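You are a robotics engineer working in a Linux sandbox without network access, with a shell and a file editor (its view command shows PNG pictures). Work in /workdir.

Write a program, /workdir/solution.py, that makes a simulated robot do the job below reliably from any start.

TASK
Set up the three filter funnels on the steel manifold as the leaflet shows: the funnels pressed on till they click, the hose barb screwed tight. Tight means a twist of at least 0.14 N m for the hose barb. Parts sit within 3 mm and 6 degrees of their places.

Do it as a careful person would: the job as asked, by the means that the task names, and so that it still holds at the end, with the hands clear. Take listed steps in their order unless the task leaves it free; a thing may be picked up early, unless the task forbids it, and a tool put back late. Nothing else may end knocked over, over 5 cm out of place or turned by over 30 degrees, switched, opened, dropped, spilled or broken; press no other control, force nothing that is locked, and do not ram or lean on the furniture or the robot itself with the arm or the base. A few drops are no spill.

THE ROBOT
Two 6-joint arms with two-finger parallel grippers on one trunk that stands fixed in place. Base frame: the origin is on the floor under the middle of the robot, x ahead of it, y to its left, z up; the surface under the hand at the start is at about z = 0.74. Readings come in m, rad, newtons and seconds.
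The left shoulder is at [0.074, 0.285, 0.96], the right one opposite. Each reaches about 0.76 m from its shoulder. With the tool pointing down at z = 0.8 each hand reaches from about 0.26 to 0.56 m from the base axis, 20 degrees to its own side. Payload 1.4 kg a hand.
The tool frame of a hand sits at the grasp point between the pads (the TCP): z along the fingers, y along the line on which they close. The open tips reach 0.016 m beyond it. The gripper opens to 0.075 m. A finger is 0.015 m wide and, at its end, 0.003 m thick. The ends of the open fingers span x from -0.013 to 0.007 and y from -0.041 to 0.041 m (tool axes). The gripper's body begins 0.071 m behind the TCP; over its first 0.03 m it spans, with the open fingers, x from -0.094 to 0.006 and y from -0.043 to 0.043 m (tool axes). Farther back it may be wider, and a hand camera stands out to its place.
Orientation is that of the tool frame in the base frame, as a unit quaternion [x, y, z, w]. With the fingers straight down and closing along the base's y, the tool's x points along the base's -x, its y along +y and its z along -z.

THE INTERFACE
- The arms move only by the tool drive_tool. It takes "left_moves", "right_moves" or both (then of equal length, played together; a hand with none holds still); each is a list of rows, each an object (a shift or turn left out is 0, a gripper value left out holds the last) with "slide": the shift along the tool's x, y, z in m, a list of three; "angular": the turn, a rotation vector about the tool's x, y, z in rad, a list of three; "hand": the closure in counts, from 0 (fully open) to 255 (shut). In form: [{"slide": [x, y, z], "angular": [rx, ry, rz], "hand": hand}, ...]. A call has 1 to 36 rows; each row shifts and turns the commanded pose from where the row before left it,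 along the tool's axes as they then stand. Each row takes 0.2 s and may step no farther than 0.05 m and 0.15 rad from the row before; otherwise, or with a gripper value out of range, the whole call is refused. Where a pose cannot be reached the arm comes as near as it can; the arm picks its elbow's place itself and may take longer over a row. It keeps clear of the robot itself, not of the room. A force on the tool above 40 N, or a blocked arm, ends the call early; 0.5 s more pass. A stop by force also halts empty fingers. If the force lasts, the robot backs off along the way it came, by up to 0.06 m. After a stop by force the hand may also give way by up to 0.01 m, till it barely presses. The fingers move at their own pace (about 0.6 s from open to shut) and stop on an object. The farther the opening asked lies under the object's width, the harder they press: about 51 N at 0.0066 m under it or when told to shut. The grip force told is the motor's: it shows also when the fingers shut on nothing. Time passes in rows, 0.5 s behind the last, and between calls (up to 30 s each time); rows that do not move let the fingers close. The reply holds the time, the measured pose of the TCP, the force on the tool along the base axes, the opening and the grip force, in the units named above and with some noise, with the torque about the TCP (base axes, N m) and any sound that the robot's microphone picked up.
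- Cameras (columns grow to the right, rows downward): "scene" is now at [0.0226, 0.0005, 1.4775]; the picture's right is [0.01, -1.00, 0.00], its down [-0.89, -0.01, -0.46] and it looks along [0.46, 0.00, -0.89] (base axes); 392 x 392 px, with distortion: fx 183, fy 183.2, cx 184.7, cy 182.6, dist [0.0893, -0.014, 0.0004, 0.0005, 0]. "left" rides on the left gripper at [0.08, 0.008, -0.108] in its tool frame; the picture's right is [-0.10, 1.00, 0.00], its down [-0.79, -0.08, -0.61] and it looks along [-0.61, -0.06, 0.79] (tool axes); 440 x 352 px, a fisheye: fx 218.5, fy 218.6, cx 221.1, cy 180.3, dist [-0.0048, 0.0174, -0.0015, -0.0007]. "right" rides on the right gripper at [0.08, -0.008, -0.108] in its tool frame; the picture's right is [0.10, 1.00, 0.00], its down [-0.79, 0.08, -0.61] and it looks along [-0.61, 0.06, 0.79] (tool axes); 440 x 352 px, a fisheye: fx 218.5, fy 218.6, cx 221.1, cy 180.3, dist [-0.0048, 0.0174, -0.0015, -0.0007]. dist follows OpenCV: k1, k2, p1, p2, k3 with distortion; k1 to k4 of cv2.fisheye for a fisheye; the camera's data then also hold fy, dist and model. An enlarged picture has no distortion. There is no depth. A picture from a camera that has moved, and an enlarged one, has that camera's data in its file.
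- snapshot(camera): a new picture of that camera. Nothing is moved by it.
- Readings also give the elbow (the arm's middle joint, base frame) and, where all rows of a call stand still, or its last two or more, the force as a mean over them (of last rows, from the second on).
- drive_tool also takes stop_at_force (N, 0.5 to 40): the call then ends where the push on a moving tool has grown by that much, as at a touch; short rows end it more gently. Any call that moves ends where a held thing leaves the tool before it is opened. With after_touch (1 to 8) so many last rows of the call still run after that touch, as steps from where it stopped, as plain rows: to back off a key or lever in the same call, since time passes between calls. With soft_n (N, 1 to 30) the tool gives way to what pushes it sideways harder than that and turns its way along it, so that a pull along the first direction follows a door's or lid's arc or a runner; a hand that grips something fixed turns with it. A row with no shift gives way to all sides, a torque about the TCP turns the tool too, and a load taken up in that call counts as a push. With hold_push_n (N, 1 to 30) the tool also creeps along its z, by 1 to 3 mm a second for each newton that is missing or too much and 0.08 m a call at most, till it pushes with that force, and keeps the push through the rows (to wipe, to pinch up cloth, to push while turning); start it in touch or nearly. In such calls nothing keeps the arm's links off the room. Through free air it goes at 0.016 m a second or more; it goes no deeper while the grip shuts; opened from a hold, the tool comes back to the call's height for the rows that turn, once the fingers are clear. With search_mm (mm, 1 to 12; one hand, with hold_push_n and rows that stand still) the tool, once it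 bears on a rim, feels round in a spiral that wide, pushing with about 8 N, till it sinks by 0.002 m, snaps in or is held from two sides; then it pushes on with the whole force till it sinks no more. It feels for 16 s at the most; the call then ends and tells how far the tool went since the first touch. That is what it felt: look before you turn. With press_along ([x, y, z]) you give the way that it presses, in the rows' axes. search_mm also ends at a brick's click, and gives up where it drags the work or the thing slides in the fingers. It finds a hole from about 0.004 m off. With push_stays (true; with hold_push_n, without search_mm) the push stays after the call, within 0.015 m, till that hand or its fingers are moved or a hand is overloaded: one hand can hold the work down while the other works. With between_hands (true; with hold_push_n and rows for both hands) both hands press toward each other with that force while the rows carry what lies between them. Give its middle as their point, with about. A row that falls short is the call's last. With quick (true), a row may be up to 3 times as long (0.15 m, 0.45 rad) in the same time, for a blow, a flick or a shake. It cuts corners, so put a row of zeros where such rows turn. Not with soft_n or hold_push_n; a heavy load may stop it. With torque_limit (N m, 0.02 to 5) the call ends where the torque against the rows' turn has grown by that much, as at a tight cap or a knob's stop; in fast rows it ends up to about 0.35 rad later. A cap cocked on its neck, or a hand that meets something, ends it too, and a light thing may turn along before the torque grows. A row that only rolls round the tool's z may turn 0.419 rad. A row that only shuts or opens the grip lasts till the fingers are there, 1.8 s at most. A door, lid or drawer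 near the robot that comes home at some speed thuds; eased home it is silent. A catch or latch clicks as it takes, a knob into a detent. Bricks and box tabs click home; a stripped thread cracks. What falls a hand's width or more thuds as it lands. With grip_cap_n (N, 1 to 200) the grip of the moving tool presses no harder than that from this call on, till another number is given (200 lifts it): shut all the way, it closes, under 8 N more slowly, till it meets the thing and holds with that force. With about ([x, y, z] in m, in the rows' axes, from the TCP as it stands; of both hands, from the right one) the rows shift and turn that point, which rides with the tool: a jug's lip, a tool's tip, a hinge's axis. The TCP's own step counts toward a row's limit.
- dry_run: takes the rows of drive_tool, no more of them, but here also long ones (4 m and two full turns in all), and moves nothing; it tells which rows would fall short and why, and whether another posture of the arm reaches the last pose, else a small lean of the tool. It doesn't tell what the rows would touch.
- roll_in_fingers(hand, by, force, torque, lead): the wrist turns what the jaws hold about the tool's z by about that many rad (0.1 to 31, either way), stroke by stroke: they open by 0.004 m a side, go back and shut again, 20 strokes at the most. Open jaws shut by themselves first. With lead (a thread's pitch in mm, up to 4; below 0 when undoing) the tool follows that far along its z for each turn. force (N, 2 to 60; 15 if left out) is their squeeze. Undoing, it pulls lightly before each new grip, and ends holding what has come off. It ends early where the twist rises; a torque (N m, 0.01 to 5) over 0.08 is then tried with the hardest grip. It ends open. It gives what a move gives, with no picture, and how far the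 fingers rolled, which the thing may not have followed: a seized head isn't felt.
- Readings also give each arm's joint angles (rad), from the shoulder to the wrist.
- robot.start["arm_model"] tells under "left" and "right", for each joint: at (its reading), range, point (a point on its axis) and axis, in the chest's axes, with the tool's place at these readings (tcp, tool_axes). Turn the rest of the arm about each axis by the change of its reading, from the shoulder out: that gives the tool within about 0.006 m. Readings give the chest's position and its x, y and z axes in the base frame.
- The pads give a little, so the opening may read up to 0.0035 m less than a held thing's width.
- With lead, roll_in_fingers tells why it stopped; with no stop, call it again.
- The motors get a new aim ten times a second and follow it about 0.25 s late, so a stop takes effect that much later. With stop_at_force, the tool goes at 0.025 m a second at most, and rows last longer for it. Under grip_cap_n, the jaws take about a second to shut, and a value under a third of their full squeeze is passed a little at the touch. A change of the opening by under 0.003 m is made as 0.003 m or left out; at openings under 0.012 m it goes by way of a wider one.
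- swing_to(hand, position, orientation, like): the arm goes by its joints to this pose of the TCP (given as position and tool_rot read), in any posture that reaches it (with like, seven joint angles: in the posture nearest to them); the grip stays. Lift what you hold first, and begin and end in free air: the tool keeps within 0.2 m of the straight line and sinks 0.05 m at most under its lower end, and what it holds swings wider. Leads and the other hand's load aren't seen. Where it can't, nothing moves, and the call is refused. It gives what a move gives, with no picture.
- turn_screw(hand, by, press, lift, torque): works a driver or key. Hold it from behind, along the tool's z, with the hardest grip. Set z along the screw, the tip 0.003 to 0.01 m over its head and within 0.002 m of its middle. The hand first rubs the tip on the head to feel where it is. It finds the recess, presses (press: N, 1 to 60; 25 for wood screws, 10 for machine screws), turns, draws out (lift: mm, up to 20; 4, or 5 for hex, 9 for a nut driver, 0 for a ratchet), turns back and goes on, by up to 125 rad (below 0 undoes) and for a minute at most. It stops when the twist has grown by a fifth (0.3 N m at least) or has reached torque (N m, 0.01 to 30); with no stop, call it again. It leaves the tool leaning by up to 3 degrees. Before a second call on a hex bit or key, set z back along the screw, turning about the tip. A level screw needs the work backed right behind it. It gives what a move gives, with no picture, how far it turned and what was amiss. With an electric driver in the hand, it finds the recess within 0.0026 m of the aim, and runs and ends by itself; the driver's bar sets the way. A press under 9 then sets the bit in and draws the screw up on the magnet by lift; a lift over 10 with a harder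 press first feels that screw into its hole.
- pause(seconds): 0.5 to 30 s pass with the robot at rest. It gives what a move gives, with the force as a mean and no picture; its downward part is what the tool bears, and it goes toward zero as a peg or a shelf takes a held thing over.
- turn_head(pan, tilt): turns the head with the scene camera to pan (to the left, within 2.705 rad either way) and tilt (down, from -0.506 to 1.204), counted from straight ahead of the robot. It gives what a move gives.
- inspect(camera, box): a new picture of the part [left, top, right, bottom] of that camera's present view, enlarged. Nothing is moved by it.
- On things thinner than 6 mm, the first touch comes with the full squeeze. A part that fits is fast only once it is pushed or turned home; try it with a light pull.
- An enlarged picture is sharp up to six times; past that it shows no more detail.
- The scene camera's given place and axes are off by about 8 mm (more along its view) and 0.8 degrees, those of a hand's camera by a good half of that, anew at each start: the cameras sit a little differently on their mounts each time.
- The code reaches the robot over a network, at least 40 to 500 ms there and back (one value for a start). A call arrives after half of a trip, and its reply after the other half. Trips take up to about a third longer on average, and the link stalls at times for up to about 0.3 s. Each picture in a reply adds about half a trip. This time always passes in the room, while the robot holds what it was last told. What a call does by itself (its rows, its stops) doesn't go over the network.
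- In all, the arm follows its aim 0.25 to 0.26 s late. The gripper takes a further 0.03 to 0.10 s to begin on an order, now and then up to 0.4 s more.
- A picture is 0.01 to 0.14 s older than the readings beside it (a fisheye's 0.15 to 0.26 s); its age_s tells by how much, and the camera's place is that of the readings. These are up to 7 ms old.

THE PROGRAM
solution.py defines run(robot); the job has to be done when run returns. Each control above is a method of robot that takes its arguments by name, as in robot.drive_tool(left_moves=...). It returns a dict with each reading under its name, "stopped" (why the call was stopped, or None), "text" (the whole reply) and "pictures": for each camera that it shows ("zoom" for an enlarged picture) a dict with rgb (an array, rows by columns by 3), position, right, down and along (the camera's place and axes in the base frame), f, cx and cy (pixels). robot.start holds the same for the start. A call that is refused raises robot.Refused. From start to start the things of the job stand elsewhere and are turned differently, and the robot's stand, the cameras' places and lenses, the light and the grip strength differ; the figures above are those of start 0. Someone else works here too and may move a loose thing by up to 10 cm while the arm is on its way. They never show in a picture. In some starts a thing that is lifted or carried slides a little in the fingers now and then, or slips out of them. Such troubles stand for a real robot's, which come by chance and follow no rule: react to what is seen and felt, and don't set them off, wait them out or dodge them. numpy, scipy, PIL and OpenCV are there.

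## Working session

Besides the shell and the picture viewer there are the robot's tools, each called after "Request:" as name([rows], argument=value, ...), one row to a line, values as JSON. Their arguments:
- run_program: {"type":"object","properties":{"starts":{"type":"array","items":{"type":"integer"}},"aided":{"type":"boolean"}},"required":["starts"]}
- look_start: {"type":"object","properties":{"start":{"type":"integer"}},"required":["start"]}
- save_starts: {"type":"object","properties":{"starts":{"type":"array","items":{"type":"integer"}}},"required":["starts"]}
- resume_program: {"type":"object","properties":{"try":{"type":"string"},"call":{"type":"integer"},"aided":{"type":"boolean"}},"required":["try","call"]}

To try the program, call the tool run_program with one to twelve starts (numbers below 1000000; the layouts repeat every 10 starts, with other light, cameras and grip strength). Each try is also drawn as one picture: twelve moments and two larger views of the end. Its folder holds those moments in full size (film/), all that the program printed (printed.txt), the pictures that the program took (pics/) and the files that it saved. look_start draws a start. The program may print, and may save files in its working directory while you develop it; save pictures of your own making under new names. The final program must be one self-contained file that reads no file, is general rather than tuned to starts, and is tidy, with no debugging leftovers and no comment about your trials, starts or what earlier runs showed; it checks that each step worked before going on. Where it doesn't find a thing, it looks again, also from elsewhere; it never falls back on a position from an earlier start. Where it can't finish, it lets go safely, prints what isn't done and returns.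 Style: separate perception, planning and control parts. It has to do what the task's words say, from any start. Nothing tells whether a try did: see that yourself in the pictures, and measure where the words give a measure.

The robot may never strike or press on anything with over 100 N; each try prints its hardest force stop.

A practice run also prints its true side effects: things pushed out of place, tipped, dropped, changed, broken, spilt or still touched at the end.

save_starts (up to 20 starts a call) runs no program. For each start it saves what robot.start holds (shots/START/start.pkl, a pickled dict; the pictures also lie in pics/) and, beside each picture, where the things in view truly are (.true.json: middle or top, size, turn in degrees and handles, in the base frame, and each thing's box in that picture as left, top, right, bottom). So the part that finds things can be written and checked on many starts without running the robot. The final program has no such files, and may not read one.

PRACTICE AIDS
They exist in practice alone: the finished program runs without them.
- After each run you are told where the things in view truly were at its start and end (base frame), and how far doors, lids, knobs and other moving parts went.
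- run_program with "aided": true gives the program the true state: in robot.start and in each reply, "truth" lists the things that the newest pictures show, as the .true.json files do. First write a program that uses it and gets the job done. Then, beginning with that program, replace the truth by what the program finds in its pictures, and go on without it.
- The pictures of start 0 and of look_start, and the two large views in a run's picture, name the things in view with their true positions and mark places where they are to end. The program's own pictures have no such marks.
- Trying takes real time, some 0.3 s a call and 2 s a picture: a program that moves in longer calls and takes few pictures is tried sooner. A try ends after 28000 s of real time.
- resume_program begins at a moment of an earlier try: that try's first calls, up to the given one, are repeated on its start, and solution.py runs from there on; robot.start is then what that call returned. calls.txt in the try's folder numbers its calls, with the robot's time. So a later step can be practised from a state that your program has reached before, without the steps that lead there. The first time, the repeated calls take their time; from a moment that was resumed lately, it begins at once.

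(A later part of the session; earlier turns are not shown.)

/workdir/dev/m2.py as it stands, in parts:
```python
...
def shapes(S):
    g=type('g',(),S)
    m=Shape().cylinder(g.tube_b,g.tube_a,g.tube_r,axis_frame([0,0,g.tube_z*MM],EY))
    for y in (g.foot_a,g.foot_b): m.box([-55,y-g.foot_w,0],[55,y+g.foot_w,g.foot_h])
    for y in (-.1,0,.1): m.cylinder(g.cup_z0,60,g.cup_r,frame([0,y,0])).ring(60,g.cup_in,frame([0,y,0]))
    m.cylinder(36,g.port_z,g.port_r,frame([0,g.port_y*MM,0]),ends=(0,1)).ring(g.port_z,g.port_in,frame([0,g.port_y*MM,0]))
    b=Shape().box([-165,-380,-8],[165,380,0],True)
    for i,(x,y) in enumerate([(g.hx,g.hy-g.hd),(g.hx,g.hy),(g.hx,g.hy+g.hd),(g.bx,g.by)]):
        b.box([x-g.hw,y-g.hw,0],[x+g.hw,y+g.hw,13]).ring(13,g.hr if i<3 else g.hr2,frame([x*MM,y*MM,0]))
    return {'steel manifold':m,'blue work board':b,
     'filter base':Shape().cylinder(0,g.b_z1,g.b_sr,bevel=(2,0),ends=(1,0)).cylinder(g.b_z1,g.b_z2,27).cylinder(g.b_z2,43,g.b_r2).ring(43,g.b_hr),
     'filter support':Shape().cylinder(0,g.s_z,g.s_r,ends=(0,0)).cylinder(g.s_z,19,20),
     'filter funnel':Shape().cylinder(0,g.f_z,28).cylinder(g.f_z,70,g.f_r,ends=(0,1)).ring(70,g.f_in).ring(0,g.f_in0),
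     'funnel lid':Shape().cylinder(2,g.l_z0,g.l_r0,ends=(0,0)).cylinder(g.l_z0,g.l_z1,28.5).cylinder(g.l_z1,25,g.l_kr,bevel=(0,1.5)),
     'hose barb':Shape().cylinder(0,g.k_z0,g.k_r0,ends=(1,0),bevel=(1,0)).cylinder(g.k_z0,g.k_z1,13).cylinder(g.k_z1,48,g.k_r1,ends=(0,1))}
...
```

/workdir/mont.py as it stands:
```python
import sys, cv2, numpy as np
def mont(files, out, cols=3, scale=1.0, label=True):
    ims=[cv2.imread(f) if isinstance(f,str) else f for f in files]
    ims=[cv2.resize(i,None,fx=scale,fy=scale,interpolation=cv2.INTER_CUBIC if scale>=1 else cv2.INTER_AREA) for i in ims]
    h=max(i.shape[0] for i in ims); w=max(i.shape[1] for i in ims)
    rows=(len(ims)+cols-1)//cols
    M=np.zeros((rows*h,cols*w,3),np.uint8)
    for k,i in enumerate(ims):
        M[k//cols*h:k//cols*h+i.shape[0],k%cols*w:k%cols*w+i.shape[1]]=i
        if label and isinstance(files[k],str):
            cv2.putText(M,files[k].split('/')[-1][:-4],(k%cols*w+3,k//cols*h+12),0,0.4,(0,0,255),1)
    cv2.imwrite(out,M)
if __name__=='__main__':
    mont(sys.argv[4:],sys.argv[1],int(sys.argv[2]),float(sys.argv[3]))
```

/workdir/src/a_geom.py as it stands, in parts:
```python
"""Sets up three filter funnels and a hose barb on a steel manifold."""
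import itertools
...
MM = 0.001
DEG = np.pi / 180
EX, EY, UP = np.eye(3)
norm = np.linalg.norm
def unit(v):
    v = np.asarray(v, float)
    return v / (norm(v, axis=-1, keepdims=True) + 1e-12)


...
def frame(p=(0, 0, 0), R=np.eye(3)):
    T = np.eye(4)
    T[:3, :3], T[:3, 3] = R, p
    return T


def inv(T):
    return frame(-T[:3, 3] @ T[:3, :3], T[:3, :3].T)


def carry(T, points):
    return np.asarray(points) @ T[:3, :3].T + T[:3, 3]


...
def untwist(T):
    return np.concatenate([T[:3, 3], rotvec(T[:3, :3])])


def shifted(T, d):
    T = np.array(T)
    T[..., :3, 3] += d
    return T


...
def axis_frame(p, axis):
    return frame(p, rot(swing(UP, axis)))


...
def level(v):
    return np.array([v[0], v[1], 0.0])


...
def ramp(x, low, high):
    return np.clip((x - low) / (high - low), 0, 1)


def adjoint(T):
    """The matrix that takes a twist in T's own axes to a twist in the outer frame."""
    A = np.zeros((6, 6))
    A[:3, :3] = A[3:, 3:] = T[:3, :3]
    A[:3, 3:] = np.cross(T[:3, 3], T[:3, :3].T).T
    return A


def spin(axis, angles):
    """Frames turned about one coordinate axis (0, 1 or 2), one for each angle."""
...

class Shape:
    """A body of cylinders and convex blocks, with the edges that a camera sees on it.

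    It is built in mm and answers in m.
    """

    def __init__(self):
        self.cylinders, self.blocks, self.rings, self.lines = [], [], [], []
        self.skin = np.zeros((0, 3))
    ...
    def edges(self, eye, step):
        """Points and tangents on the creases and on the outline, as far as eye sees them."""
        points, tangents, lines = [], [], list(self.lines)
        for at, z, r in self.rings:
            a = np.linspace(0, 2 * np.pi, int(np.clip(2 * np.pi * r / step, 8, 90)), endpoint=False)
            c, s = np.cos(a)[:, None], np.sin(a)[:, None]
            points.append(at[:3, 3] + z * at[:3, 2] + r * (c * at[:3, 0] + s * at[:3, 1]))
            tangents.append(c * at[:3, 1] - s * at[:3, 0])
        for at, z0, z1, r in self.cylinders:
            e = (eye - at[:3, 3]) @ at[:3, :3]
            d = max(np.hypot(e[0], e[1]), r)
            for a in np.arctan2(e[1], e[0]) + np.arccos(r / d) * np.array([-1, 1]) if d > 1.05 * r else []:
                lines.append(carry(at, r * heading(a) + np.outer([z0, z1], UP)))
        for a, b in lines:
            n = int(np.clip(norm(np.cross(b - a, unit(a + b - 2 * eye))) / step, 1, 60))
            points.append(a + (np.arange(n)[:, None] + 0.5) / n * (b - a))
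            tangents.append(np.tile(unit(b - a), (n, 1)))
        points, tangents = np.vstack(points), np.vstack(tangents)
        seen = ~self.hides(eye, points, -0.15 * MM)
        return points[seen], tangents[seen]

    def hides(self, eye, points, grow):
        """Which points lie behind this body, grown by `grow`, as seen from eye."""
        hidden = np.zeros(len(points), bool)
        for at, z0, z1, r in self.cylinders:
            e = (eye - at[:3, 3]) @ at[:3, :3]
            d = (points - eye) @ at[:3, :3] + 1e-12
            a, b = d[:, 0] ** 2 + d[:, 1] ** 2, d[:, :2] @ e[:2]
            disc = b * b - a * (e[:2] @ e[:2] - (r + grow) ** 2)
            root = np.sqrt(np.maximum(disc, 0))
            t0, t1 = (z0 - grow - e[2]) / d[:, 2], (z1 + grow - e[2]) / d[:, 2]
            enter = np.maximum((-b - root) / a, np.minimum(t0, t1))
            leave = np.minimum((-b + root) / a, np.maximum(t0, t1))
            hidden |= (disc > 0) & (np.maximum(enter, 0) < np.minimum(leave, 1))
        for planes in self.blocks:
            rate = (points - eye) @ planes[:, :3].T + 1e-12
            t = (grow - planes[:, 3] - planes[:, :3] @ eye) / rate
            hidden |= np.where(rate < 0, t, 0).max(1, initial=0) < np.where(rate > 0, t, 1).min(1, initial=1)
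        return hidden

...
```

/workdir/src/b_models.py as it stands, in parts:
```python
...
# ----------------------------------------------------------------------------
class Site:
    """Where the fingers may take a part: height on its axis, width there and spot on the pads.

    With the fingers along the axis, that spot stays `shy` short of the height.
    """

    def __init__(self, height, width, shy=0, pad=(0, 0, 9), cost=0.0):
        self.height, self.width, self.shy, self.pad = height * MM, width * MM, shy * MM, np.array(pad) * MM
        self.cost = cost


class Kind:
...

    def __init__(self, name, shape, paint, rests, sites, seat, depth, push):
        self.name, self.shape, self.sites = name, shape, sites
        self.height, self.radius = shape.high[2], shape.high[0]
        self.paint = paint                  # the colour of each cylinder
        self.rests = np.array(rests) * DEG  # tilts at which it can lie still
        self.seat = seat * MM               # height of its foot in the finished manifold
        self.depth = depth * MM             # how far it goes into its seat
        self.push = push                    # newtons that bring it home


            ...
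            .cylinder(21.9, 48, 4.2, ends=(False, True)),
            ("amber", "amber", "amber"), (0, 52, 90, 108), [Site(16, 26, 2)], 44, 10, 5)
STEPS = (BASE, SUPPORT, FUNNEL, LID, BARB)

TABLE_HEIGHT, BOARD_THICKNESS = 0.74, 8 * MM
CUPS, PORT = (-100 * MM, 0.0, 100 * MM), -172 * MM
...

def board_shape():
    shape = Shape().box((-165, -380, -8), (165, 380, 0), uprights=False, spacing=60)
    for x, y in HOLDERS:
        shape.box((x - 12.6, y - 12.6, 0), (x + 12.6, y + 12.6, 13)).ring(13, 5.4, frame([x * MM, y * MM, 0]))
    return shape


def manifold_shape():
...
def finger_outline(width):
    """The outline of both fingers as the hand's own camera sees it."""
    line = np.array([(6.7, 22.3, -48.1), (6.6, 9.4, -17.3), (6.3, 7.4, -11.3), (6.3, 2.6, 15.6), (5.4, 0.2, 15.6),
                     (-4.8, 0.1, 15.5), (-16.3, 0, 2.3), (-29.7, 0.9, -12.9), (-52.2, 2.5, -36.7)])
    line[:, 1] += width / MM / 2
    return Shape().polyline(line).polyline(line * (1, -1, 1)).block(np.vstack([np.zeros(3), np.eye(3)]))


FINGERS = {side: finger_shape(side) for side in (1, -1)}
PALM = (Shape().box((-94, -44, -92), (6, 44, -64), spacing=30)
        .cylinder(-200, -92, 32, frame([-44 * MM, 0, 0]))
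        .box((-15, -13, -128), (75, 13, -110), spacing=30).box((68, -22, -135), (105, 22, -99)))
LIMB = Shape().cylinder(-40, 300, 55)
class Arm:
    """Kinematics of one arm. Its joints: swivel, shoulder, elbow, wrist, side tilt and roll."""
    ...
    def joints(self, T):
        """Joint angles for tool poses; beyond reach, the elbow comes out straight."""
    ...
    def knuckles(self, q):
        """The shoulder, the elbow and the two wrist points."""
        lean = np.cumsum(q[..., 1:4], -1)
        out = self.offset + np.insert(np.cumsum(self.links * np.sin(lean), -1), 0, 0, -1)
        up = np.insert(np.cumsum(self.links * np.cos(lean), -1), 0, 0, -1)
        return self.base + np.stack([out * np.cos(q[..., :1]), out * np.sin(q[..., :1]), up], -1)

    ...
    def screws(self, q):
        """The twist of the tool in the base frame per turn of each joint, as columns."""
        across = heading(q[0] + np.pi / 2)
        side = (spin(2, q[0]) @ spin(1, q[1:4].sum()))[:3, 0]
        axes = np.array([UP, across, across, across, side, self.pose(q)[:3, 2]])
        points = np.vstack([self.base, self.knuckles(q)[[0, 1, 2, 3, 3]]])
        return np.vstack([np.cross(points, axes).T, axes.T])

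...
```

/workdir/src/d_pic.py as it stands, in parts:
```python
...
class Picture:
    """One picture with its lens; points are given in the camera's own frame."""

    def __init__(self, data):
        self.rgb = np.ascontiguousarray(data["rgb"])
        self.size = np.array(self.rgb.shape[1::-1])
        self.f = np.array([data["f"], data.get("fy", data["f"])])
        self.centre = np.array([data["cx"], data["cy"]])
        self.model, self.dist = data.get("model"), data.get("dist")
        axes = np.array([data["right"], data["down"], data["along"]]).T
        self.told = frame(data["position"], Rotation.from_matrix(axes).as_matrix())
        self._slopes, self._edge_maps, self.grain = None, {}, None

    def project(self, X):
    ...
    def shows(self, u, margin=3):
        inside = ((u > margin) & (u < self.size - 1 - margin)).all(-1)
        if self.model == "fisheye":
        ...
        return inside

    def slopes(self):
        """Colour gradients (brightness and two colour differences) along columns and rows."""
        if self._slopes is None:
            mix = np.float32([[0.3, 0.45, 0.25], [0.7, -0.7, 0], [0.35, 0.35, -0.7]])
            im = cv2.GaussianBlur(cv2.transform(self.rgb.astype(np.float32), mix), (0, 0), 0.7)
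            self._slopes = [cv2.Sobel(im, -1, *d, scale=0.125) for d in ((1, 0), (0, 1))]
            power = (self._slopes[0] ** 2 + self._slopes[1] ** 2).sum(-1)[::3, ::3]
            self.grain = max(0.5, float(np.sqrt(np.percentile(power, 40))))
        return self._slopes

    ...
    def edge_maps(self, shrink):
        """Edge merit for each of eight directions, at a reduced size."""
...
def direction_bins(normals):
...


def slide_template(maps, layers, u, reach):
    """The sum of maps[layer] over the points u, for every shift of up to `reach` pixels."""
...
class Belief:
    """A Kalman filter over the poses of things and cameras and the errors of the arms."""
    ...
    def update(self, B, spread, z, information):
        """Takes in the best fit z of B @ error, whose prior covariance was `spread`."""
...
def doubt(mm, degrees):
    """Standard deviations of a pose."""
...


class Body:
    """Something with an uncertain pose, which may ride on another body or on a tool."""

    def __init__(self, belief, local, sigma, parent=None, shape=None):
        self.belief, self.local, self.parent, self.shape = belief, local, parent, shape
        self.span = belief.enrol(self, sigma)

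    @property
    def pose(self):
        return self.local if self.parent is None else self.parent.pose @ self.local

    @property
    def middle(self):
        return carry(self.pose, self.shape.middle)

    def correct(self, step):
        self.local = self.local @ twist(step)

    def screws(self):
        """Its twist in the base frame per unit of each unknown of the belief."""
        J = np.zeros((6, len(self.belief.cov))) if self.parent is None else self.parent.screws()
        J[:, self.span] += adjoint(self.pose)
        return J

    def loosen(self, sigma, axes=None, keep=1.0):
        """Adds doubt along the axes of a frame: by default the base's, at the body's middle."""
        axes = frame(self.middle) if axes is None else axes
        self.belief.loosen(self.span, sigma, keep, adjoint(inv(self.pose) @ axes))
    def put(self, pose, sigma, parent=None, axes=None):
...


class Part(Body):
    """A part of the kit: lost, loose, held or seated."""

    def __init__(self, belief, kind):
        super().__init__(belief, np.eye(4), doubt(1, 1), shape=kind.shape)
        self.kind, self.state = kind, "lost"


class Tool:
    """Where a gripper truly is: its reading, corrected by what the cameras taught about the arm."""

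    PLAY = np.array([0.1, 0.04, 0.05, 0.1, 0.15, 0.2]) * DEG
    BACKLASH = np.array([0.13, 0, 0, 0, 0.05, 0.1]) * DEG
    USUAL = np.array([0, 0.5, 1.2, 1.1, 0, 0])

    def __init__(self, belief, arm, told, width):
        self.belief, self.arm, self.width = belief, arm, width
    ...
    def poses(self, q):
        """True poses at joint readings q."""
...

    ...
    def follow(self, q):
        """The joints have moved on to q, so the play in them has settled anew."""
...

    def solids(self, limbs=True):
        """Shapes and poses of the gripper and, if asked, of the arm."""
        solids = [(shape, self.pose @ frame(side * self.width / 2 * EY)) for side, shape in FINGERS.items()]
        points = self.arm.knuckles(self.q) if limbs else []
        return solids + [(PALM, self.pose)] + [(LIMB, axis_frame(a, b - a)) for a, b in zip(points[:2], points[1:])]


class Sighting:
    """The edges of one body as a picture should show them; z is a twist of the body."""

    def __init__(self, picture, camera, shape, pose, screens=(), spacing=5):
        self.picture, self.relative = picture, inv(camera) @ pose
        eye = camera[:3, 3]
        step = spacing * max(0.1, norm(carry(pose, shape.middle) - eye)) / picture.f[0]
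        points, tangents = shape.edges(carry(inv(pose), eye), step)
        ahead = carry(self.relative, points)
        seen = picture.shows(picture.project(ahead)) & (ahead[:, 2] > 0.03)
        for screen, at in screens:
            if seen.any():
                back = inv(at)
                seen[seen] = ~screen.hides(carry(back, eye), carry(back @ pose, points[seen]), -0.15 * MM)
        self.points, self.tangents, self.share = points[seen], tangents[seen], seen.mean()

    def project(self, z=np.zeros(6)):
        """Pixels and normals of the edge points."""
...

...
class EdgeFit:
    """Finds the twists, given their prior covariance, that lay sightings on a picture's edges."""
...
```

```bash
cd /workdir && cat dev/e3.py dev/e4.py && python3 -c "
import pickle,numpy as np
d=pickle.load(open('runs/006_start4/log.pkl','rb'))
print(len(d['pics']), d['log'][0].keys())
for p in d['pics'][:1]+d['pics'][10:14]:
    print({k:v for k,v in p.items() if k not in('rgb','r','truth')}, p['rgb'].shape)
    print({k:v for k,v in p['r'].items() if k.startswith('right')})
print(d['log'][3]['text'])
"; python3 mont.py tmp/a.png 5 0.8 runs/007_start1/pics/0{19,20,21,22,23,24,25,26,27,28}_zoom.png runs/007_start2/pics/0{19,20,21,22,23,24,25,26,27,28}_zoom.png
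```

```text
def run(robot):
    R, L = H(robot, 'right'), H(robot, 'left')
    LOG.append(dict(robot.start))
    H.note = lambda *a: None
    rng=np.random.default_rng(1)
    L.go([0.25,0.5,0.95],tool(30,0)); R.go([0.25,-0.55,0.95],tool(-30,0))
    bx=[t for t in robot.start['truth'] if 'board' in t['name']][0]['centre']
    for x in (-0.1,0.08):
        for y in (-0.36,-0.18,0,0.18,0.36): shoot(R,'scene',[x+bx[0],y+bx[1],0.75],0.26,'scene')
    for h,sg in ((R,-1),(L,1)):
        n=0
        while n<22:
            p=np.array([rng.uniform(-0.12,0.12)+bx[0],sg*rng.uniform(-0.05,0.35),rng.uniform(0.85,0.92)])
            az=np.degrees(np.arctan2(p[1]-0.3*sg,p[0]-0.06))
            Rt=tool(az+rng.uniform(-70,70),rng.uniform(-30,40),rng.uniform(-20,20))
            q,e=h.chain.ik(p,Rt,h.q)
            if e>1e-4 or q[2]<0.6 or np.any(q<h.chain.lim[:,0]+.1) or np.any(q>h.chain.lim[:,1]-.1): continue
            n+=1
            h.go(p,Rt); 
            if np.linalg.norm(h.p-p)>0.012: print('off',h.p-p); h.cp,h.cR=h.p,h.R
            for k in range(4 if n%7==0 else 1):
                if k:
                    p,Rt=h.cp,h.cR
                    h.go(p+[[0,0.02,0],[0,-0.02,0],[-0.01,0,0.02]][k-1],Rt@rot([0,0,[.2,-.2,0][k-1]])); h.go(p,Rt)
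                shoot(h,tag='w%d'%k); shoot(h,None,h.p+h.R@[0,0,0.08],0.22,'z')
        h.go([0.25,0.52*sg,0.95],tool(30*sg,0))
    dump()
def run(robot):
    R, L = H(robot, 'right'), H(robot, 'left')
    LOG.append(dict(robot.start))
    H.note = lambda *a: None
    bx=[t for t in robot.start['truth'] if 'board' in t['name']][0]['centre']
    for h,sg in ((R,-1),(L,1)):
        h.go([0.36,0.25*sg,0.92],tool(0,-15),still=2)
        for c in (0,140,255):
            if c: h.call([dict(hand=c),{},{}])
            shoot(h,None,h.p+h.R@[0,0,-0.005],0.125,'fing')
        h.go([0.16,0.56*sg,0.97],tool(69*sg,0),hand=0)
    shoot(R,'scene',tag='wide')
    for x in (-0.11,0.1):
        for y in (-0.45,-0.23,-0.01,0.21,0.43): shoot(R,'scene',[x+bx[0],y+bx[1],0.75],0.3,'scene')
    dump()
134 dict_keys(['stopped', 'text', 'time', 'left_position', 'left_tool_rot', 'left_ft_force', 'left_moment', 'left_width', 'left_gripper_force', 'left_joint angles', 'left_elbow', 'right_position', 'right_tool_rot', 'right_ft_force', 'right_moment', 'right_width', 'right_gripper_force', 'right_joint angles', 'right_elbow', 'chest position', 'chest axes', 'head pan, tilt', 'truth', 'pictures', 'arm_model'])
{'position': array([2.6800e-02, 3.0000e-04, 1.4815e+00]), 'right': array([ 0.0043, -1.    ,  0.    ]), 'down': array([-0.8594, -0.0037, -0.5113]), 'along': array([ 0.5113,  0.0022, -0.8594]), 'f': 1351.8, 'cx': -457.2, 'cy': -3.5, 'age_s': 0.121, 'cam': 'scene', 'tag': 'scene'} (392, 392, 3)
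{'right_position': [0.2511, -0.547, 0.9525], 'right_tool_rot': [0.259, 0.966, 0.001, -0.001], 'right_ft_force': [-0.9, 0.9, -0.5], 'right_moment': [0.05, -0.01, -0.05], 'right_width': 0.0751, 'right_gripper_force': 0.1, 'right_joint angles': [-0.864, 0.318, 0.0, 1.566, 1.26, 1.571, -0.34], 'right_elbow': [0.126, -0.378, 1.2108], "right joints allow a turn about the tool's z of": [2.443, -1.745]}
{'position': array([ 0.3974, -0.3843,  0.9808]), 'right': array([-0.8963,  0.4419, -0.0368]), 'down': array([0.3681, 0.7878, 0.4937]), 'along': array([ 0.2471,  0.429 , -0.8689]), 'f': 218.5, 'cx': 221.1, 'cy': 180.3, 'fy': 218.6, 'dist': array([-0.0048,  0.0174, -0.0015, -0.0007]), 'model': 'fisheye', 'age_s': 0.217, 'cam': 'right', 'tag': 'w0'} (352, 440, 3)
{'right_position': [0.428, -0.3291, 0.8612], 'right_tool_rot': [-0.484, 0.872, -0.055, -0.049], 'right_ft_force': [-1.3, 0.5, 0.1], 'right_moment': [0.04, -0.02, -0.01], 'right_width': 0.0751, 'right_gripper_force': 0.1, 'right_joint angles': [0.079, 0.579, 0.0, 1.585, 1.021, 1.71, -0.93], 'right_elbow': [0.2239, -0.2869, 1.181], "right joints allow a turn about the tool's z of": [3.142, -1.047]}
{'position': array([ 0.3975, -0.3841,  0.9808]), 'right': array([-0.8964,  0.4418, -0.0371]), 'down': array([0.3678, 0.7879, 0.4938]), 'along': array([ 0.2474,  0.4291, -0.8688]), 'f': 278.3, 'cx': 218.8, 'cy': 340.7, 'age_s': 0.221, 'cam': 'right', 'tag': 'z'} (440, 440, 3)
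{'right_position': [0.428, -0.3291, 0.8612], 'right_tool_rot': [-0.484, 0.872, -0.055, -0.049], 'right_ft_force': [-1.3, 0.5, 0.1], 'right_moment': [0.04, -0.02, -0.01], 'right_width': 0.0751, 'right_gripper_force': 0.1, 'right_joint angles': [0.079, 0.579, 0.0, 1.585, 1.021, 1.71, -0.93], 'right_elbow': [0.2239, -0.2869, 1.181], "right joints allow a turn about the tool's z of": [3.142, -1.047]}
{'position': array([ 0.4136, -0.0444,  0.96  ]), 'right': array([ 0.6061,  0.7953, -0.0069]), 'down': array([ 0.3934, -0.2923,  0.8716]), 'along': array([ 0.6912, -0.5311, -0.49  ]), 'f': 218.5, 'cx': 221.1, 'cy': 180.3, 'fy': 218.6, 'dist': array([-0.0048,  0.0174, -0.0015, -0.0007]), 'model': 'fisheye', 'age_s': 0.207, 'cam': 'right', 'tag': 'w0'} (352, 440, 3)
{'right_position': [0.5056, -0.1143, 0.8899], 'right_tool_rot': [0.358, 0.913, -0.058, 0.19], 'right_ft_force': [-1.8, -2.2, -0.4], 'right_moment': [-0.01, 0.01, 0.06], 'right_width': 0.0751, 'right_gripper_force': 0.0, 'right_joint angles': [0.436, 0.768, 0.0, 1.112, 1.077, 1.925, 1.15], 'right_elbow': [0.244, -0.2139, 1.1501], "right joints allow a turn about the tool's z of": [0.873, -3.316]}
{'position': array([ 0.4135, -0.0444,  0.9601]), 'right': array([ 0.6058,  0.7956, -0.0068]), 'down': array([ 0.3935, -0.2923,  0.8716]), 'along': array([ 0.6914, -0.5307, -0.4901]), 'f': 278.3, 'cx': 218.8, 'cy': 340.7, 'age_s': 0.21, 'cam': 'right', 'tag': 'z'} (440, 440, 3)
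{'right_position': [0.5056, -0.1143, 0.8899], 'right_tool_rot': [0.358, 0.913, -0.058, 0.19], 'right_ft_force': [-1.8, -2.2, -0.4], 'right_moment': [-0.01, 0.01, 0.06], 'right_width': 0.0751, 'right_gripper_force': 0.0, 'right_joint angles': [0.436, 0.768, 0.0, 1.112, 1.077, 1.925, 1.15], 'right_elbow': [0.244, -0.2139, 1.1501], "right joints allow a turn about the tool's z of": [0.873, -3.316]}Traceback (most recent call last):
  File "<string>", line 8, in <module>
    print(d['log'][3]['text'])
          ~~~~~~~~^^^
IndexError: list index out of range
```

View /workdir/tmp/a.png

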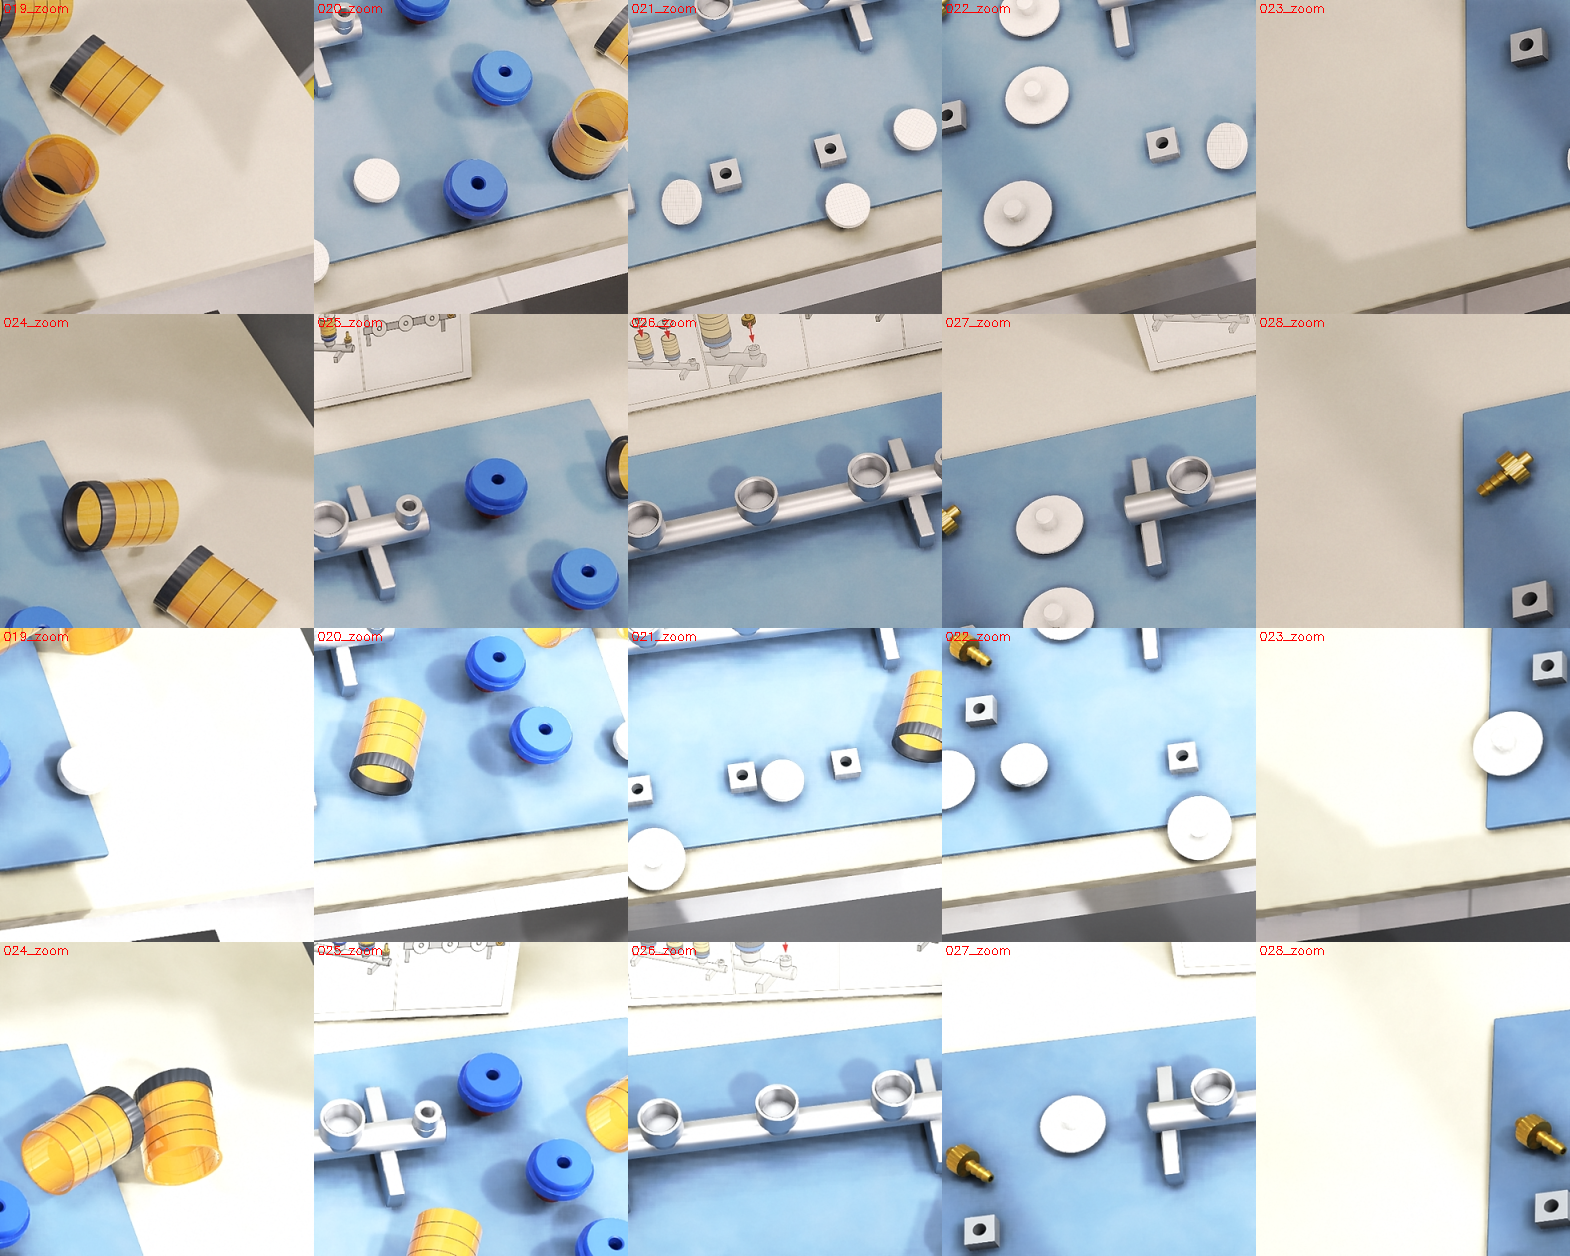

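```bash
cd /workdir && cat > src/e_world.py <<'EOF'


def surface_samples(kind, eye):
    """Points spread over the side of a part that eye sees, and the colour of each."""
    view = axis_frame(kind.shape.middle, kind.shape.middle - eye)
    steps = np.linspace(-1, 1, 12) * kind.shape.reach
    rays = carry(view, [(x, y, 0) for x in steps for y in steps]) - eye
    depths = np.array([pierce(cylinder, eye, eye + 2 * rays, -1 * MM) for cylinder in kind.shape.cylinders])
    hit = depths.min(0) < 1
    colours = np.array([Picture.COLOURS.index(colour) for colour in kind.paint])
    return eye + 2 * rays[hit] * depths.min(0)[hit, None], colours[depths.argmin(0)[hit]]


def resting(shape, tilt, yaw, spot):
    """The pose of a shape that lies with its middle over a spot on the floor."""
    T = spin(2, yaw) @ spin(1, tilt)
    return shifted(T, spot - level(carry(T, shape.middle)) - carry(T, shape.skin)[:, 2].min() * UP)


class Overhead(Picture):
    """The part of a picture round a spot, redrawn as if the camera looked straight down."""

    def __init__(self, picture, camera, spot, radius, pixel):
        self.camera, self.spot, self.pixel = frame(camera[:3, 3], np.diag([1, -1, -1])), spot, pixel
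        half = int(radius / pixel)
        steps = np.arange(-half, half + 1) * pixel
        plane = carry(inv(camera), spot + steps[:, None] * EX - steps[:, None, None] * EY)
        rgb = cv2.remap(picture.rgb, picture.project(plane).astype(np.float32), None, cv2.INTER_LINEAR,
                        borderMode=cv2.BORDER_REPLICATE)
        x, y, height = carry(inv(self.camera), spot) / pixel
        super().__init__(dict(rgb=rgb, f=height, cx=half - x, cy=half - y, position=camera[:3, 3],
                              right=EX, down=-EY, along=-UP))
        valid = picture.shows(picture.project(plane[::2, ::2])) & (plane[::2, ::2, 2] > 0)
        self.edges, self.tints = self.edge_maps(2) * valid, self.colour_maps()[:, ::2, ::2] * valid

    def likeness(self, shape, pose, reach, kind=None):
        """How well a shape fits here, for each shift of its pose by up to `reach` cells."""
        u, normals = Sighting(self, self.camera, shape, pose, spacing=6).project()
        score = slide_template(self.edges, direction_bins(normals), u / 2, reach) / max(len(u), 1)
        if kind:
            points, colours = surface_samples(kind, carry(inv(pose), self.camera[:3, 3]))
            u = self.project(carry(inv(self.camera) @ pose, points))
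            score = (score + 0.1) * (slide_template(self.tints, colours, u / 2, reach) / len(u)) ** 2
        return score

    def search(self, shape, poses, radius, count, kind=None):
        """The best few fits, apart from each other, of these poses shifted by up to `radius`."""
        reach = int(radius / self.pixel / 2)
        scores = np.array([self.likeness(shape, pose, reach, kind) for pose in poses])
        best, found = scores.max(0), []
        for _ in range(count):
            row, column = np.unravel_index(best.argmax(), best.shape)
            pose = poses[scores[:, row, column].argmax()]
            scale = 2 * (self.camera[2, 3] - carry(pose, shape.middle)[2]) / self.f[0]
            found.append((best[row, column], shifted(pose, scale * np.array([column - reach, reach - row, 0]))))
            cv2.circle(best, (int(column), int(row)), int(0.7 * shape.reach / self.pixel), 0, -1)
        return found


def told_pose(reply, side):
    return frame(reply[side + "_position"], Rotation.from_quat(reply[side + "_tool_rot"]).as_matrix())


class World:
    """All that is known of the room and the robot, kept up to date from pictures."""

    LEAST_EDGE_POINTS = 14

    def __init__(self, start):
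        self.belief = belief = Belief()
        self.lenses = {name: Picture(data) for name, data in start["pictures"].items()}
        self.cameras = {"scene": Body(belief, self.lenses["scene"].told, doubt((6, 6, 10), 0.7))}
        self.tools, self.mounts = {}, {}
        for side in SIDES:
            arm, told = Arm(start["arm_model"][side], np.array(start["chest position"])), told_pose(start, side)
            self.tools[side] = Tool(belief, arm, told, start[side + "_width"])
            self.mounts[side] = inv(told) @ self.lenses[side].told
            self.cameras[side] = Body(belief, self.mounts[side], doubt((3, 3, 6), 0.35), self.tools[side])
        self.board, self.manifold = Thing(belief, board_shape()), Thing(belief, manifold_shape())
        self.parts = [Thing(belief, kind.shape, kind) for kind in STEPS for _ in kind.places]

    def things(self):
        return [thing for thing in [self.manifold, self.board] + self.parts if thing.state != "lost"]

    def floor(self, point):
        """The spot on the board or on the table under a point."""
        on_board = self.board.state != "lost" and (abs(carry(inv(self.board.pose), point)) < self.board.shape.high)[:2].all()
        return level(point) + (TABLE_HEIGHT + BOARD_THICKNESS * on_board) * UP

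    def screens(self, name, body):
        """The shapes, with their poses, that may stand between a camera and a body."""
        solids = [(thing.shape, thing.pose) for thing in self.things() if thing not in (body, self.board)]
        solids += [solid for side, tool in self.tools.items() if tool is not body for solid in tool.solids(side != name)]
        eye = self.cameras[name].pose[:3, 3]
        middles = np.array([carry(pose, shape.middle) for shape, pose in solids + [(body.shape, body.pose)]]) - eye
        reaches = np.array([shape.reach for shape, _ in solids] + [body.shape.reach]) / norm(middles, axis=1)
        spans = np.where(reaches < 1, np.arcsin(np.minimum(reaches, 1)), np.pi)
        apart = np.arccos(np.clip(unit(middles) @ unit(middles[-1]), -1, 1))
        return [solid for solid, near in zip(solids, apart < spans + spans[-1]) if near]

    def sight(self, name, picture, body):
        return Sighting(picture, self.cameras[name].pose, body.shape, body.pose, self.screens(name, body))

    def tint(self, name, picture, part, pose):
        """How well the colours in a picture agree with a part at this pose."""
        camera = self.cameras[name].pose
        points, colours = surface_samples(part.kind, carry(inv(pose), camera[:3, 3]))
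        u = picture.project(carry(inv(camera) @ pose, points))
        seen = picture.shows(u) & unscreened(camera[:3, 3], carry(pose, points), self.screens(name, part))
        columns, rows = np.round(u[seen]).astype(int).T
        return picture.colour_maps()[colours[seen], rows, columns].mean() if seen.any() else 1.0

    def fit(self, name, picture, bodies):
        """Fits together those of the bodies that a picture should show; None if there are none."""
        sightings = {body: self.sight(name, picture, body) for body in bodies}
        sightings = {body: s for body, s in sightings.items() if len(s.points) >= self.LEAST_EDGE_POINTS}
        if not sightings:
            return None
        camera = self.cameras[name].screws()
        B = np.vstack([adjoint(inv(body.pose)) @ (body.screws() - camera) for body in sightings])
        misfit = [doubt(0.15, 0.15 * MM / body.shape.reach / DEG) for body in sightings]
        fit = EdgeFit(list(sightings.values()), B @ self.belief.cov @ B.T + np.diag(np.concatenate(misfit) ** 2))
        fit.B, fit.share = B, np.mean([s.share for s in sightings.values()])
        return fit

    def accept(self, fit):
        self.belief.update(fit.B, fit.spread, fit.z, fit.information)
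EOF
python3 - <<'EOF'
import re
p='/workdir/src/a_geom.py'; s=open(p).read()
old=s[s.index("        for at, z0, z1, r in self.cylinders:\n            e = (eye - at[:3, 3]) @ at[:3, :3]\n            d = (points - eye)"):s.index("        for planes in self.blocks:\n            rate")]
s=s.replace(old,"        for cylinder in self.cylinders:\n            hidden |= pierce(cylinder, eye, points, grow) < 1\n")
s=s.replace('''class Shape:''','''def pierce(cylinder, eye, points, grow):
    """The share of the way from eye to each point at which it enters a cylinder; 1 if it doesn't."""
    at, z0, z1, r = cylinder
    e, d = (eye - at[:3, 3]) @ at[:3, :3], (points - eye) @ at[:3, :3] + 1e-12
    a, b = d[:, 0] ** 2 + d[:, 1] ** 2, d[:, :2] @ e[:2]
    disc = b * b - a * (e[:2] @ e[:2] - (r + grow) ** 2)
    root = np.sqrt(np.maximum(disc, 0))
    t0, t1 = (z0 - grow - e[2]) / d[:, 2], (z1 + grow - e[2]) / d[:, 2]
    enter = np.maximum(np.maximum((-b - root) / a, np.minimum(t0, t1)), 0)
    leave = np.minimum(np.minimum((-b + root) / a, np.maximum(t0, t1)), 1)
    return np.where(enter < leave, enter, 1.0)


def unscreened(eye, points, screens):
    """Which points eye sees past all the screens, given as shapes with their poses."""
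    seen = np.ones(len(points), bool)
    for shape, pose in screens:
        back = inv(pose)
        seen[seen] = ~shape.hides(carry(back, eye), carry(back, points[seen]), -0.15 * MM)
    return seen


class Shape:''')
open(p,'w').write(s)

p='/workdir/src/d_pic.py'; s=open(p).read()
old=s[s.index("        for screen, at in screens:"):s.index("        self.points, self.tangents, self.share")]
s=s.replace(old,"        seen[seen] = unscreened(eye, carry(pose, points[seen]), screens if seen.any() else [])\n")
old=s[s.index("class Part(Body):"):s.index("class Tool:")]
s=s.replace(old,'''class Thing(Body):
    """The board, the manifold or a part of the kit: lost, fixed, loose, held or seated."""

    def __init__(self, belief, shape, kind=None):
        super().__init__(belief, np.eye(4), doubt(1, 1), shape=shape)
        self.kind, self.state = kind, "lost"


''')
s=s.replace('''    """One picture with its lens; points are given in the camera's own frame."""
''','''    """One picture with its lens; points are given in the camera's own frame."""

    COLOURS = ("blue", "amber", "white", "dark")
''')
s=s.replace("self._slopes, self._edge_maps, self.grain = None, {}, None","self._slopes, self._edge_maps, self._colour_maps, self.grain = None, {}, None, None")
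s=s.replace('''    def slopes(self):''','''    def colour_maps(self):
        """How well each pixel matches each of the COLOURS, from 0 to 1."""
        if self._colour_maps is None:
            r, g, b = cv2.split(cv2.GaussianBlur(self.rgb.astype(np.float32), (0, 0), 1) + 8)
            cold = (b - r) / (b + r)
            self._colour_maps = np.array([ramp(cold, 0.22, 0.38), ramp(-cold, 0.12, 0.25),
                                          ramp(-abs(cold + 0.03), -0.17, -0.1) * ramp(g, 70, 120),
                                          ramp(-g, -170, -110) * ramp(-cold, -0.3, -0.15)])
        return self._colour_maps

    def slopes(self):''')
old=s[s.index("    def solids(self, limbs=True):"):s.index("class Sighting:")]
s=s.replace(old,'''    @property
    def shape(self):
        return finger_outline(self.width)

    def solids(self, whole=True):
        """Shapes and poses of the fingers and, if asked, of the whole hand and arm."""
        fingers = [(shape, self.pose @ frame(side * self.width / 2 * EY)) for side, shape in FINGERS.items()]
        points = self.arm.knuckles(self.q)
        limbs = [(LIMB, axis_frame(a, b - a)) for a, b in zip(points[:2], points[1:])]
        return fingers + ([(PALM, self.pose)] + limbs if whole else [])


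''')
open(p,'w').write(s)

p='/workdir/src/b_models.py'; s=open(p).read()
old=s[s.index("TABLE_HEIGHT, BOARD"):s.index("def board_shape")]
s=s.replace(old,"\n")
s=s.replace("class Site:",'SIDES = {"left": 1, "right": -1}\n'+old+"class Site:")
s=s.replace("seat, depth, push):","seat, depth, push, places=CUPS):")
s=s.replace("        self.seat = seat * MM ","        self.places = places                # where along the manifold one of them belongs\n        self.seat = seat * MM ")
s=s.replace("44, 10, 5)","44, 10, 5, (PORT,))")
open(p,'w').write(s)
EOF
cat > dev/lib.py <<'EOF'
import glob, pickle, sys, time
sys.path.insert(0,'/workdir')
from mont import mont
for f in sorted(glob.glob('/workdir/src/*.py')):
    exec(compile(open(f).read(), f, 'exec'))
np.set_printoptions(suppress=True, precision=2, linewidth=200)
def draw(picture, sightings, zs=None, im=None, colour=(0,0,255), scale=2):
    if im is None: im = cv2.resize(picture.rgb[..., ::-1], None, fx=scale, fy=scale, interpolation=cv2.INTER_CUBIC)
    for k, s in enumerate(sightings):
        if not len(s.points): continue
        u, n = s.project(np.zeros(6) if zs is None else zs[k])
        for p in (u + .5) * scale - .5:
            cv2.circle(im, (int(p[0]*16), int(p[1]*16)), 14, colour, -1, cv2.LINE_AA, 4)
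    return im
def overlay(w, name, picture, scale=2, extra=()):
    return draw(picture, [w.sight(name, picture, t) for t in w.things() + list(extra)], scale=scale)
EOF
cat > dev/t1.py <<'EOF'
exec(open('/workdir/dev/lib.py').read())
ims=[]
for n in range(10):
    d=pickle.load(open(f'/workdir/runs/007_start{n}/log.pkl','rb')); st=d['log'][0]
    w=World(st); P=[Picture(p) for p in d['pics']]
    t=time.time()
    cam=w.cameras['scene'].pose
    spot=np.array([0.47,0,0.748])
    o=Overhead(P[6],cam,spot,0.7,0.003)
    sc,pose=o.search(w.board.shape,[frame(spot)@spin(2,a*DEG) for a in range(-40,41,2)],0.25,1)[0]
    w.board.put(pose,doubt((6,6,.1),(.02,.02,1.5))); w.board.state='fixed'
    f=w.fit('scene',P[6],[w.board]); w.accept(f)
    tr={t['name']:t for t in st['truth']}
    print(n,'board %.2f q%.2f'%(sc,f.quality),(w.board.pose[:3,3]-tr['blue work board']['centre'])*1e3,end=' ')
    spot=w.board.pose[:3,3]
    o=Overhead(P[6],w.cameras['scene'].pose,spot,0.4,0.002)
    r=o.search(w.manifold.shape,[w.board.pose@spin(2,(a+b)*DEG) for a in range(-30,31,2) for b in (0,180)],0.15,2)
    sc,pose=r[0]
    print('man %.2f %.2f'%(sc,r[1][0]),(pose[:3,3]-tr['steel manifold']['centre'])*1e3,untwist(pose)[5]/DEG,'t %.2f'%(time.time()-t))
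    ims.append(overlay(w,'scene',P[6],1))
    for side,k in (('right',0),('left',3)):
        for j in range(3):
            tool=w.tools[side]; tool.width=d['pics'][k+j]['r'][side+'_width']; tool.follow(tool.arm.joints(P[k+j].told@inv(w.mounts[side])))
            f=w.fit(side,P[k+j],[tool]); w.accept(f)
            x=untwist(inv(w.mounts[side])@w.cameras[side].local)
            print('   ',side,'q%.2f'%f.quality,f.z[:3]*1e3,f.z[3:]/DEG,'|',x[:3]*1e3,x[3:]/DEG) if n<3 or f.quality<0.7 else 0
mont(ims,'/workdir/tmp/a.png',5)
EOF
OMP_NUM_THREADS=1 python3 dev/t1.py
```

```text
0 board 0.61 q0.80 [-15.9    0.09  -2.  ] man 0.54 0.16 [-12.19  15.43 -30.  ] -0.08420917231937926 t 0.33
    right q0.96 [-6.32  1.2   1.69] [ 0.37 -0.17 -0.66] | [-0.54 -3.73 -5.25] [ 0.12 -0.02 -0.  ]
    right q0.93 [-0.05 -0.01  0.08] [ 0.41  0.07 -0.68] | [-0.53 -3.73 -5.33] [ 0.12 -0.02  0.  ]
    right q0.61 [-0.05  0.05 -0.08] [-0.12  2.54 -6.47] | [-0.54 -3.77 -5.3 ] [ 0.12 -0.02  0.01]
    left q0.96 [-9.18 -5.96  6.77] [ 0.47 -0.11  0.49] | [  4.67  -3.27 -11.29] [0.11 0.15 0.  ]
    left q0.89 [ 0.   -0.    0.03] [ 0.21 -0.09  0.37] | [  4.67  -3.27 -11.32] [0.1  0.15 0.  ]
    left q0.52 [-0.03 -0.05 -0.04] [0.86 2.35 9.56] | [  4.66  -3.28 -11.31] [ 0.11  0.16 -0.01]
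1 board 0.64 q0.89 [-5.89 10.29 -2.  ] man 0.55 0.22 [ -2.2   25.62 -30.  ] 0.4220761255002705 t 0.32
    right q0.96 [-2.58 -4.09  1.17] [0.21 0.02 0.08] | [ 4.01 -0.92 -2.24] [0.03 0.13 0.  ]
    right q0.91 [-0.   -0.1   0.02] [-0.04  0.09 -0.14] | [ 4.08 -0.91 -2.25] [0.03 0.13 0.  ]
    right q0.61 [-0.04 -0.12 -0.07] [-0.66  2.17 -7.15] | [ 4.15 -0.96 -2.22] [0.03 0.14 0.01]
    left q0.96 [ 0.72 -4.18 -2.9 ] [ 0.08 -0.1   0.27] | [ 3.94 -1.42  2.48] [0.04 0.12 0.  ]
    left q0.92 [ 0.01 -0.05  0.02] [ 0.01 -0.08  0.2 ] | [ 3.99 -1.41  2.47] [ 0.04  0.12 -0.  ]
    left q0.51 [-0.01 -0.11  0.03] [ 1.33  2.2  14.42] | [ 4.03 -1.41  2.44] [ 0.04  0.13 -0.01]
2 board 0.63 q0.89 [10.65 -7.6  -2.  ] man 0.58 0.19 [ 14.32   7.73 -30.  ] -0.4658684579079387 t 0.33
    right q0.97 [-3.58 -2.1  -1.48] [ 0.45 -0.17 -0.09] | [ 2.26 -3.3  -0.87] [0.11 0.07 0.  ]
    right q0.95 [-0.04 -0.04  0.04] [ 0.23 -0.11 -0.24] | [ 2.3  -3.31 -0.92] [0.1  0.07 0.  ]
    right q0.59 [-0.04  0.09 -0.07] [-0.13  2.4  -3.95] | [ 2.27 -3.36 -0.89] [0.11 0.07 0.01]
    left q0.97 [-0.96  1.37 -0.24] [ 0.47 -0.48  0.54] | [-1.35 -0.73 -0.31] [ 0.02 -0.04 -0.  ]
    left q0.89 [-0.03 -0.    0.08] [ 0.53 -0.4   0.65] | [-1.36 -0.71 -0.39] [ 0.02 -0.04 -0.  ]
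    left q0.53 [-0.05 -0.06 -0.1 ] [ 0.32  1.57 -0.4 ] | [-1.33 -0.78 -0.34] [ 0.02 -0.04 -0.  ]
3 board 0.61 q0.81 [-5.34 -5.8  -2.  ] man 0.46 0.22 [ -1.63   9.55 -30.  ] -0.2695955411549883 t 0.30
    right q0.54 [-0.04 -0.09 -0.05] [-2.57 -1.38 -6.44] | [-0.86  1.01  6.31] [-0.04 -0.04  0.  ]
    left q0.65 [-0.03 -0.12 -0.07] [ 0.3   1.93 -1.64] | [-2.87  0.26  0.88] [-0.01 -0.09 -0.  ]
4 board 0.58 q0.78 [-5.14 13.45 -2.  ] man 0.50 0.15 [ -1.42  28.8  -30.  ] -0.09055960217387116 t 0.33
    right q0.61 [-0.03  0.02 -0.03] [ -0.75   3.11 -10.9 ] | [-0.27 -2.54 -0.25] [ 0.07 -0.02  0.01]
    left q0.59 [-0.04 -0.09 -0.07] [0.33 2.45 3.42] | [-1.77  2.54  1.84] [-0.09 -0.05 -0.01]
5 board 0.55 q0.80 [ 1.58 11.72 -2.  ] man 0.48 0.14 [  1.44  27.06 -30.  ] -0.0398820284771841 t 0.33
    right q0.46 [-0.04  0.08 -0.07] [-0.77  2.4  -5.04] | [-0.39 -1.23 -2.77] [ 0.04 -0.02  0.  ]
    left q0.54 [-0.04  0.13 -0.06] [ 4.68 -4.43  5.29] | [-0.19  1.39 -5.3 ] [-0.03 -0.01 -0.  ]
6 board 0.58 q0.76 [-2.4  13.95 -2.  ] man 0.50 0.18 [  1.32  29.3  -30.  ] 1.2358078525682625 t 0.31
    right q0.58 [-0.04  0.13 -0.09] [-0.17  2.35 -0.89] | [ 2.18 -4.64 -2.61] [0.16 0.07 0.01]
    left q0.51 [-0.04 -0.14 -0.06] [0.76 2.2  5.03] | [ 0.53 -2.27 -2.16] [ 0.07  0.03 -0.01]
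7 board 0.56 q0.76 [-10.29  -9.06  -2.  ] man 0.47 0.19 [ -6.57   6.29 -30.  ] -0.05893678047553647 t 0.30
    right q0.52 [-0.05  0.09 -0.08] [-0.6   2.65 -4.13] | [ 1.35  1.61 12.04] [-0.08  0.03  0.01]
    left q0.52 [-0.03  0.06 -0.05] [0.6  2.11 4.11] | [-1.5  -3.23 -3.42] [ 0.11 -0.04 -0.01]
8 board 0.54 q0.70 [11.51  4.38 -2.  ] man 0.49 0.18 [ 19.01  23.55 -30.  ] 0.40918538061778964 t 0.32
    right q0.62 [-0.02 -0.11 -0.04] [-0.36  2.46 -9.92] | [ 3.94 -0.85  0.35] [0.02 0.12 0.02]
    left q0.48 [-0.    0.04 -0.01] [ 4.42 -3.27  9.09] | [2.39 3.18 2.74] [-0.09  0.09 -0.01]
9 board 0.61 q0.82 [-6.07  3.76 -2.  ] man 0.49 0.22 [ -2.37  19.1  -30.  ] 0.2951973561140494 t 0.31
    right q0.65 [-0.04  0.15 -0.06] [-0.65  2.36 -4.53] | [ 0.83 -2.87  8.15] [0.07 0.02 0.01]
    left q0.60 [-0.03 -0.02 -0.03] [0.5  3.54 9.87] | [ 4.44 -2.28 -2.62] [ 0.07  0.15 -0.01]
```

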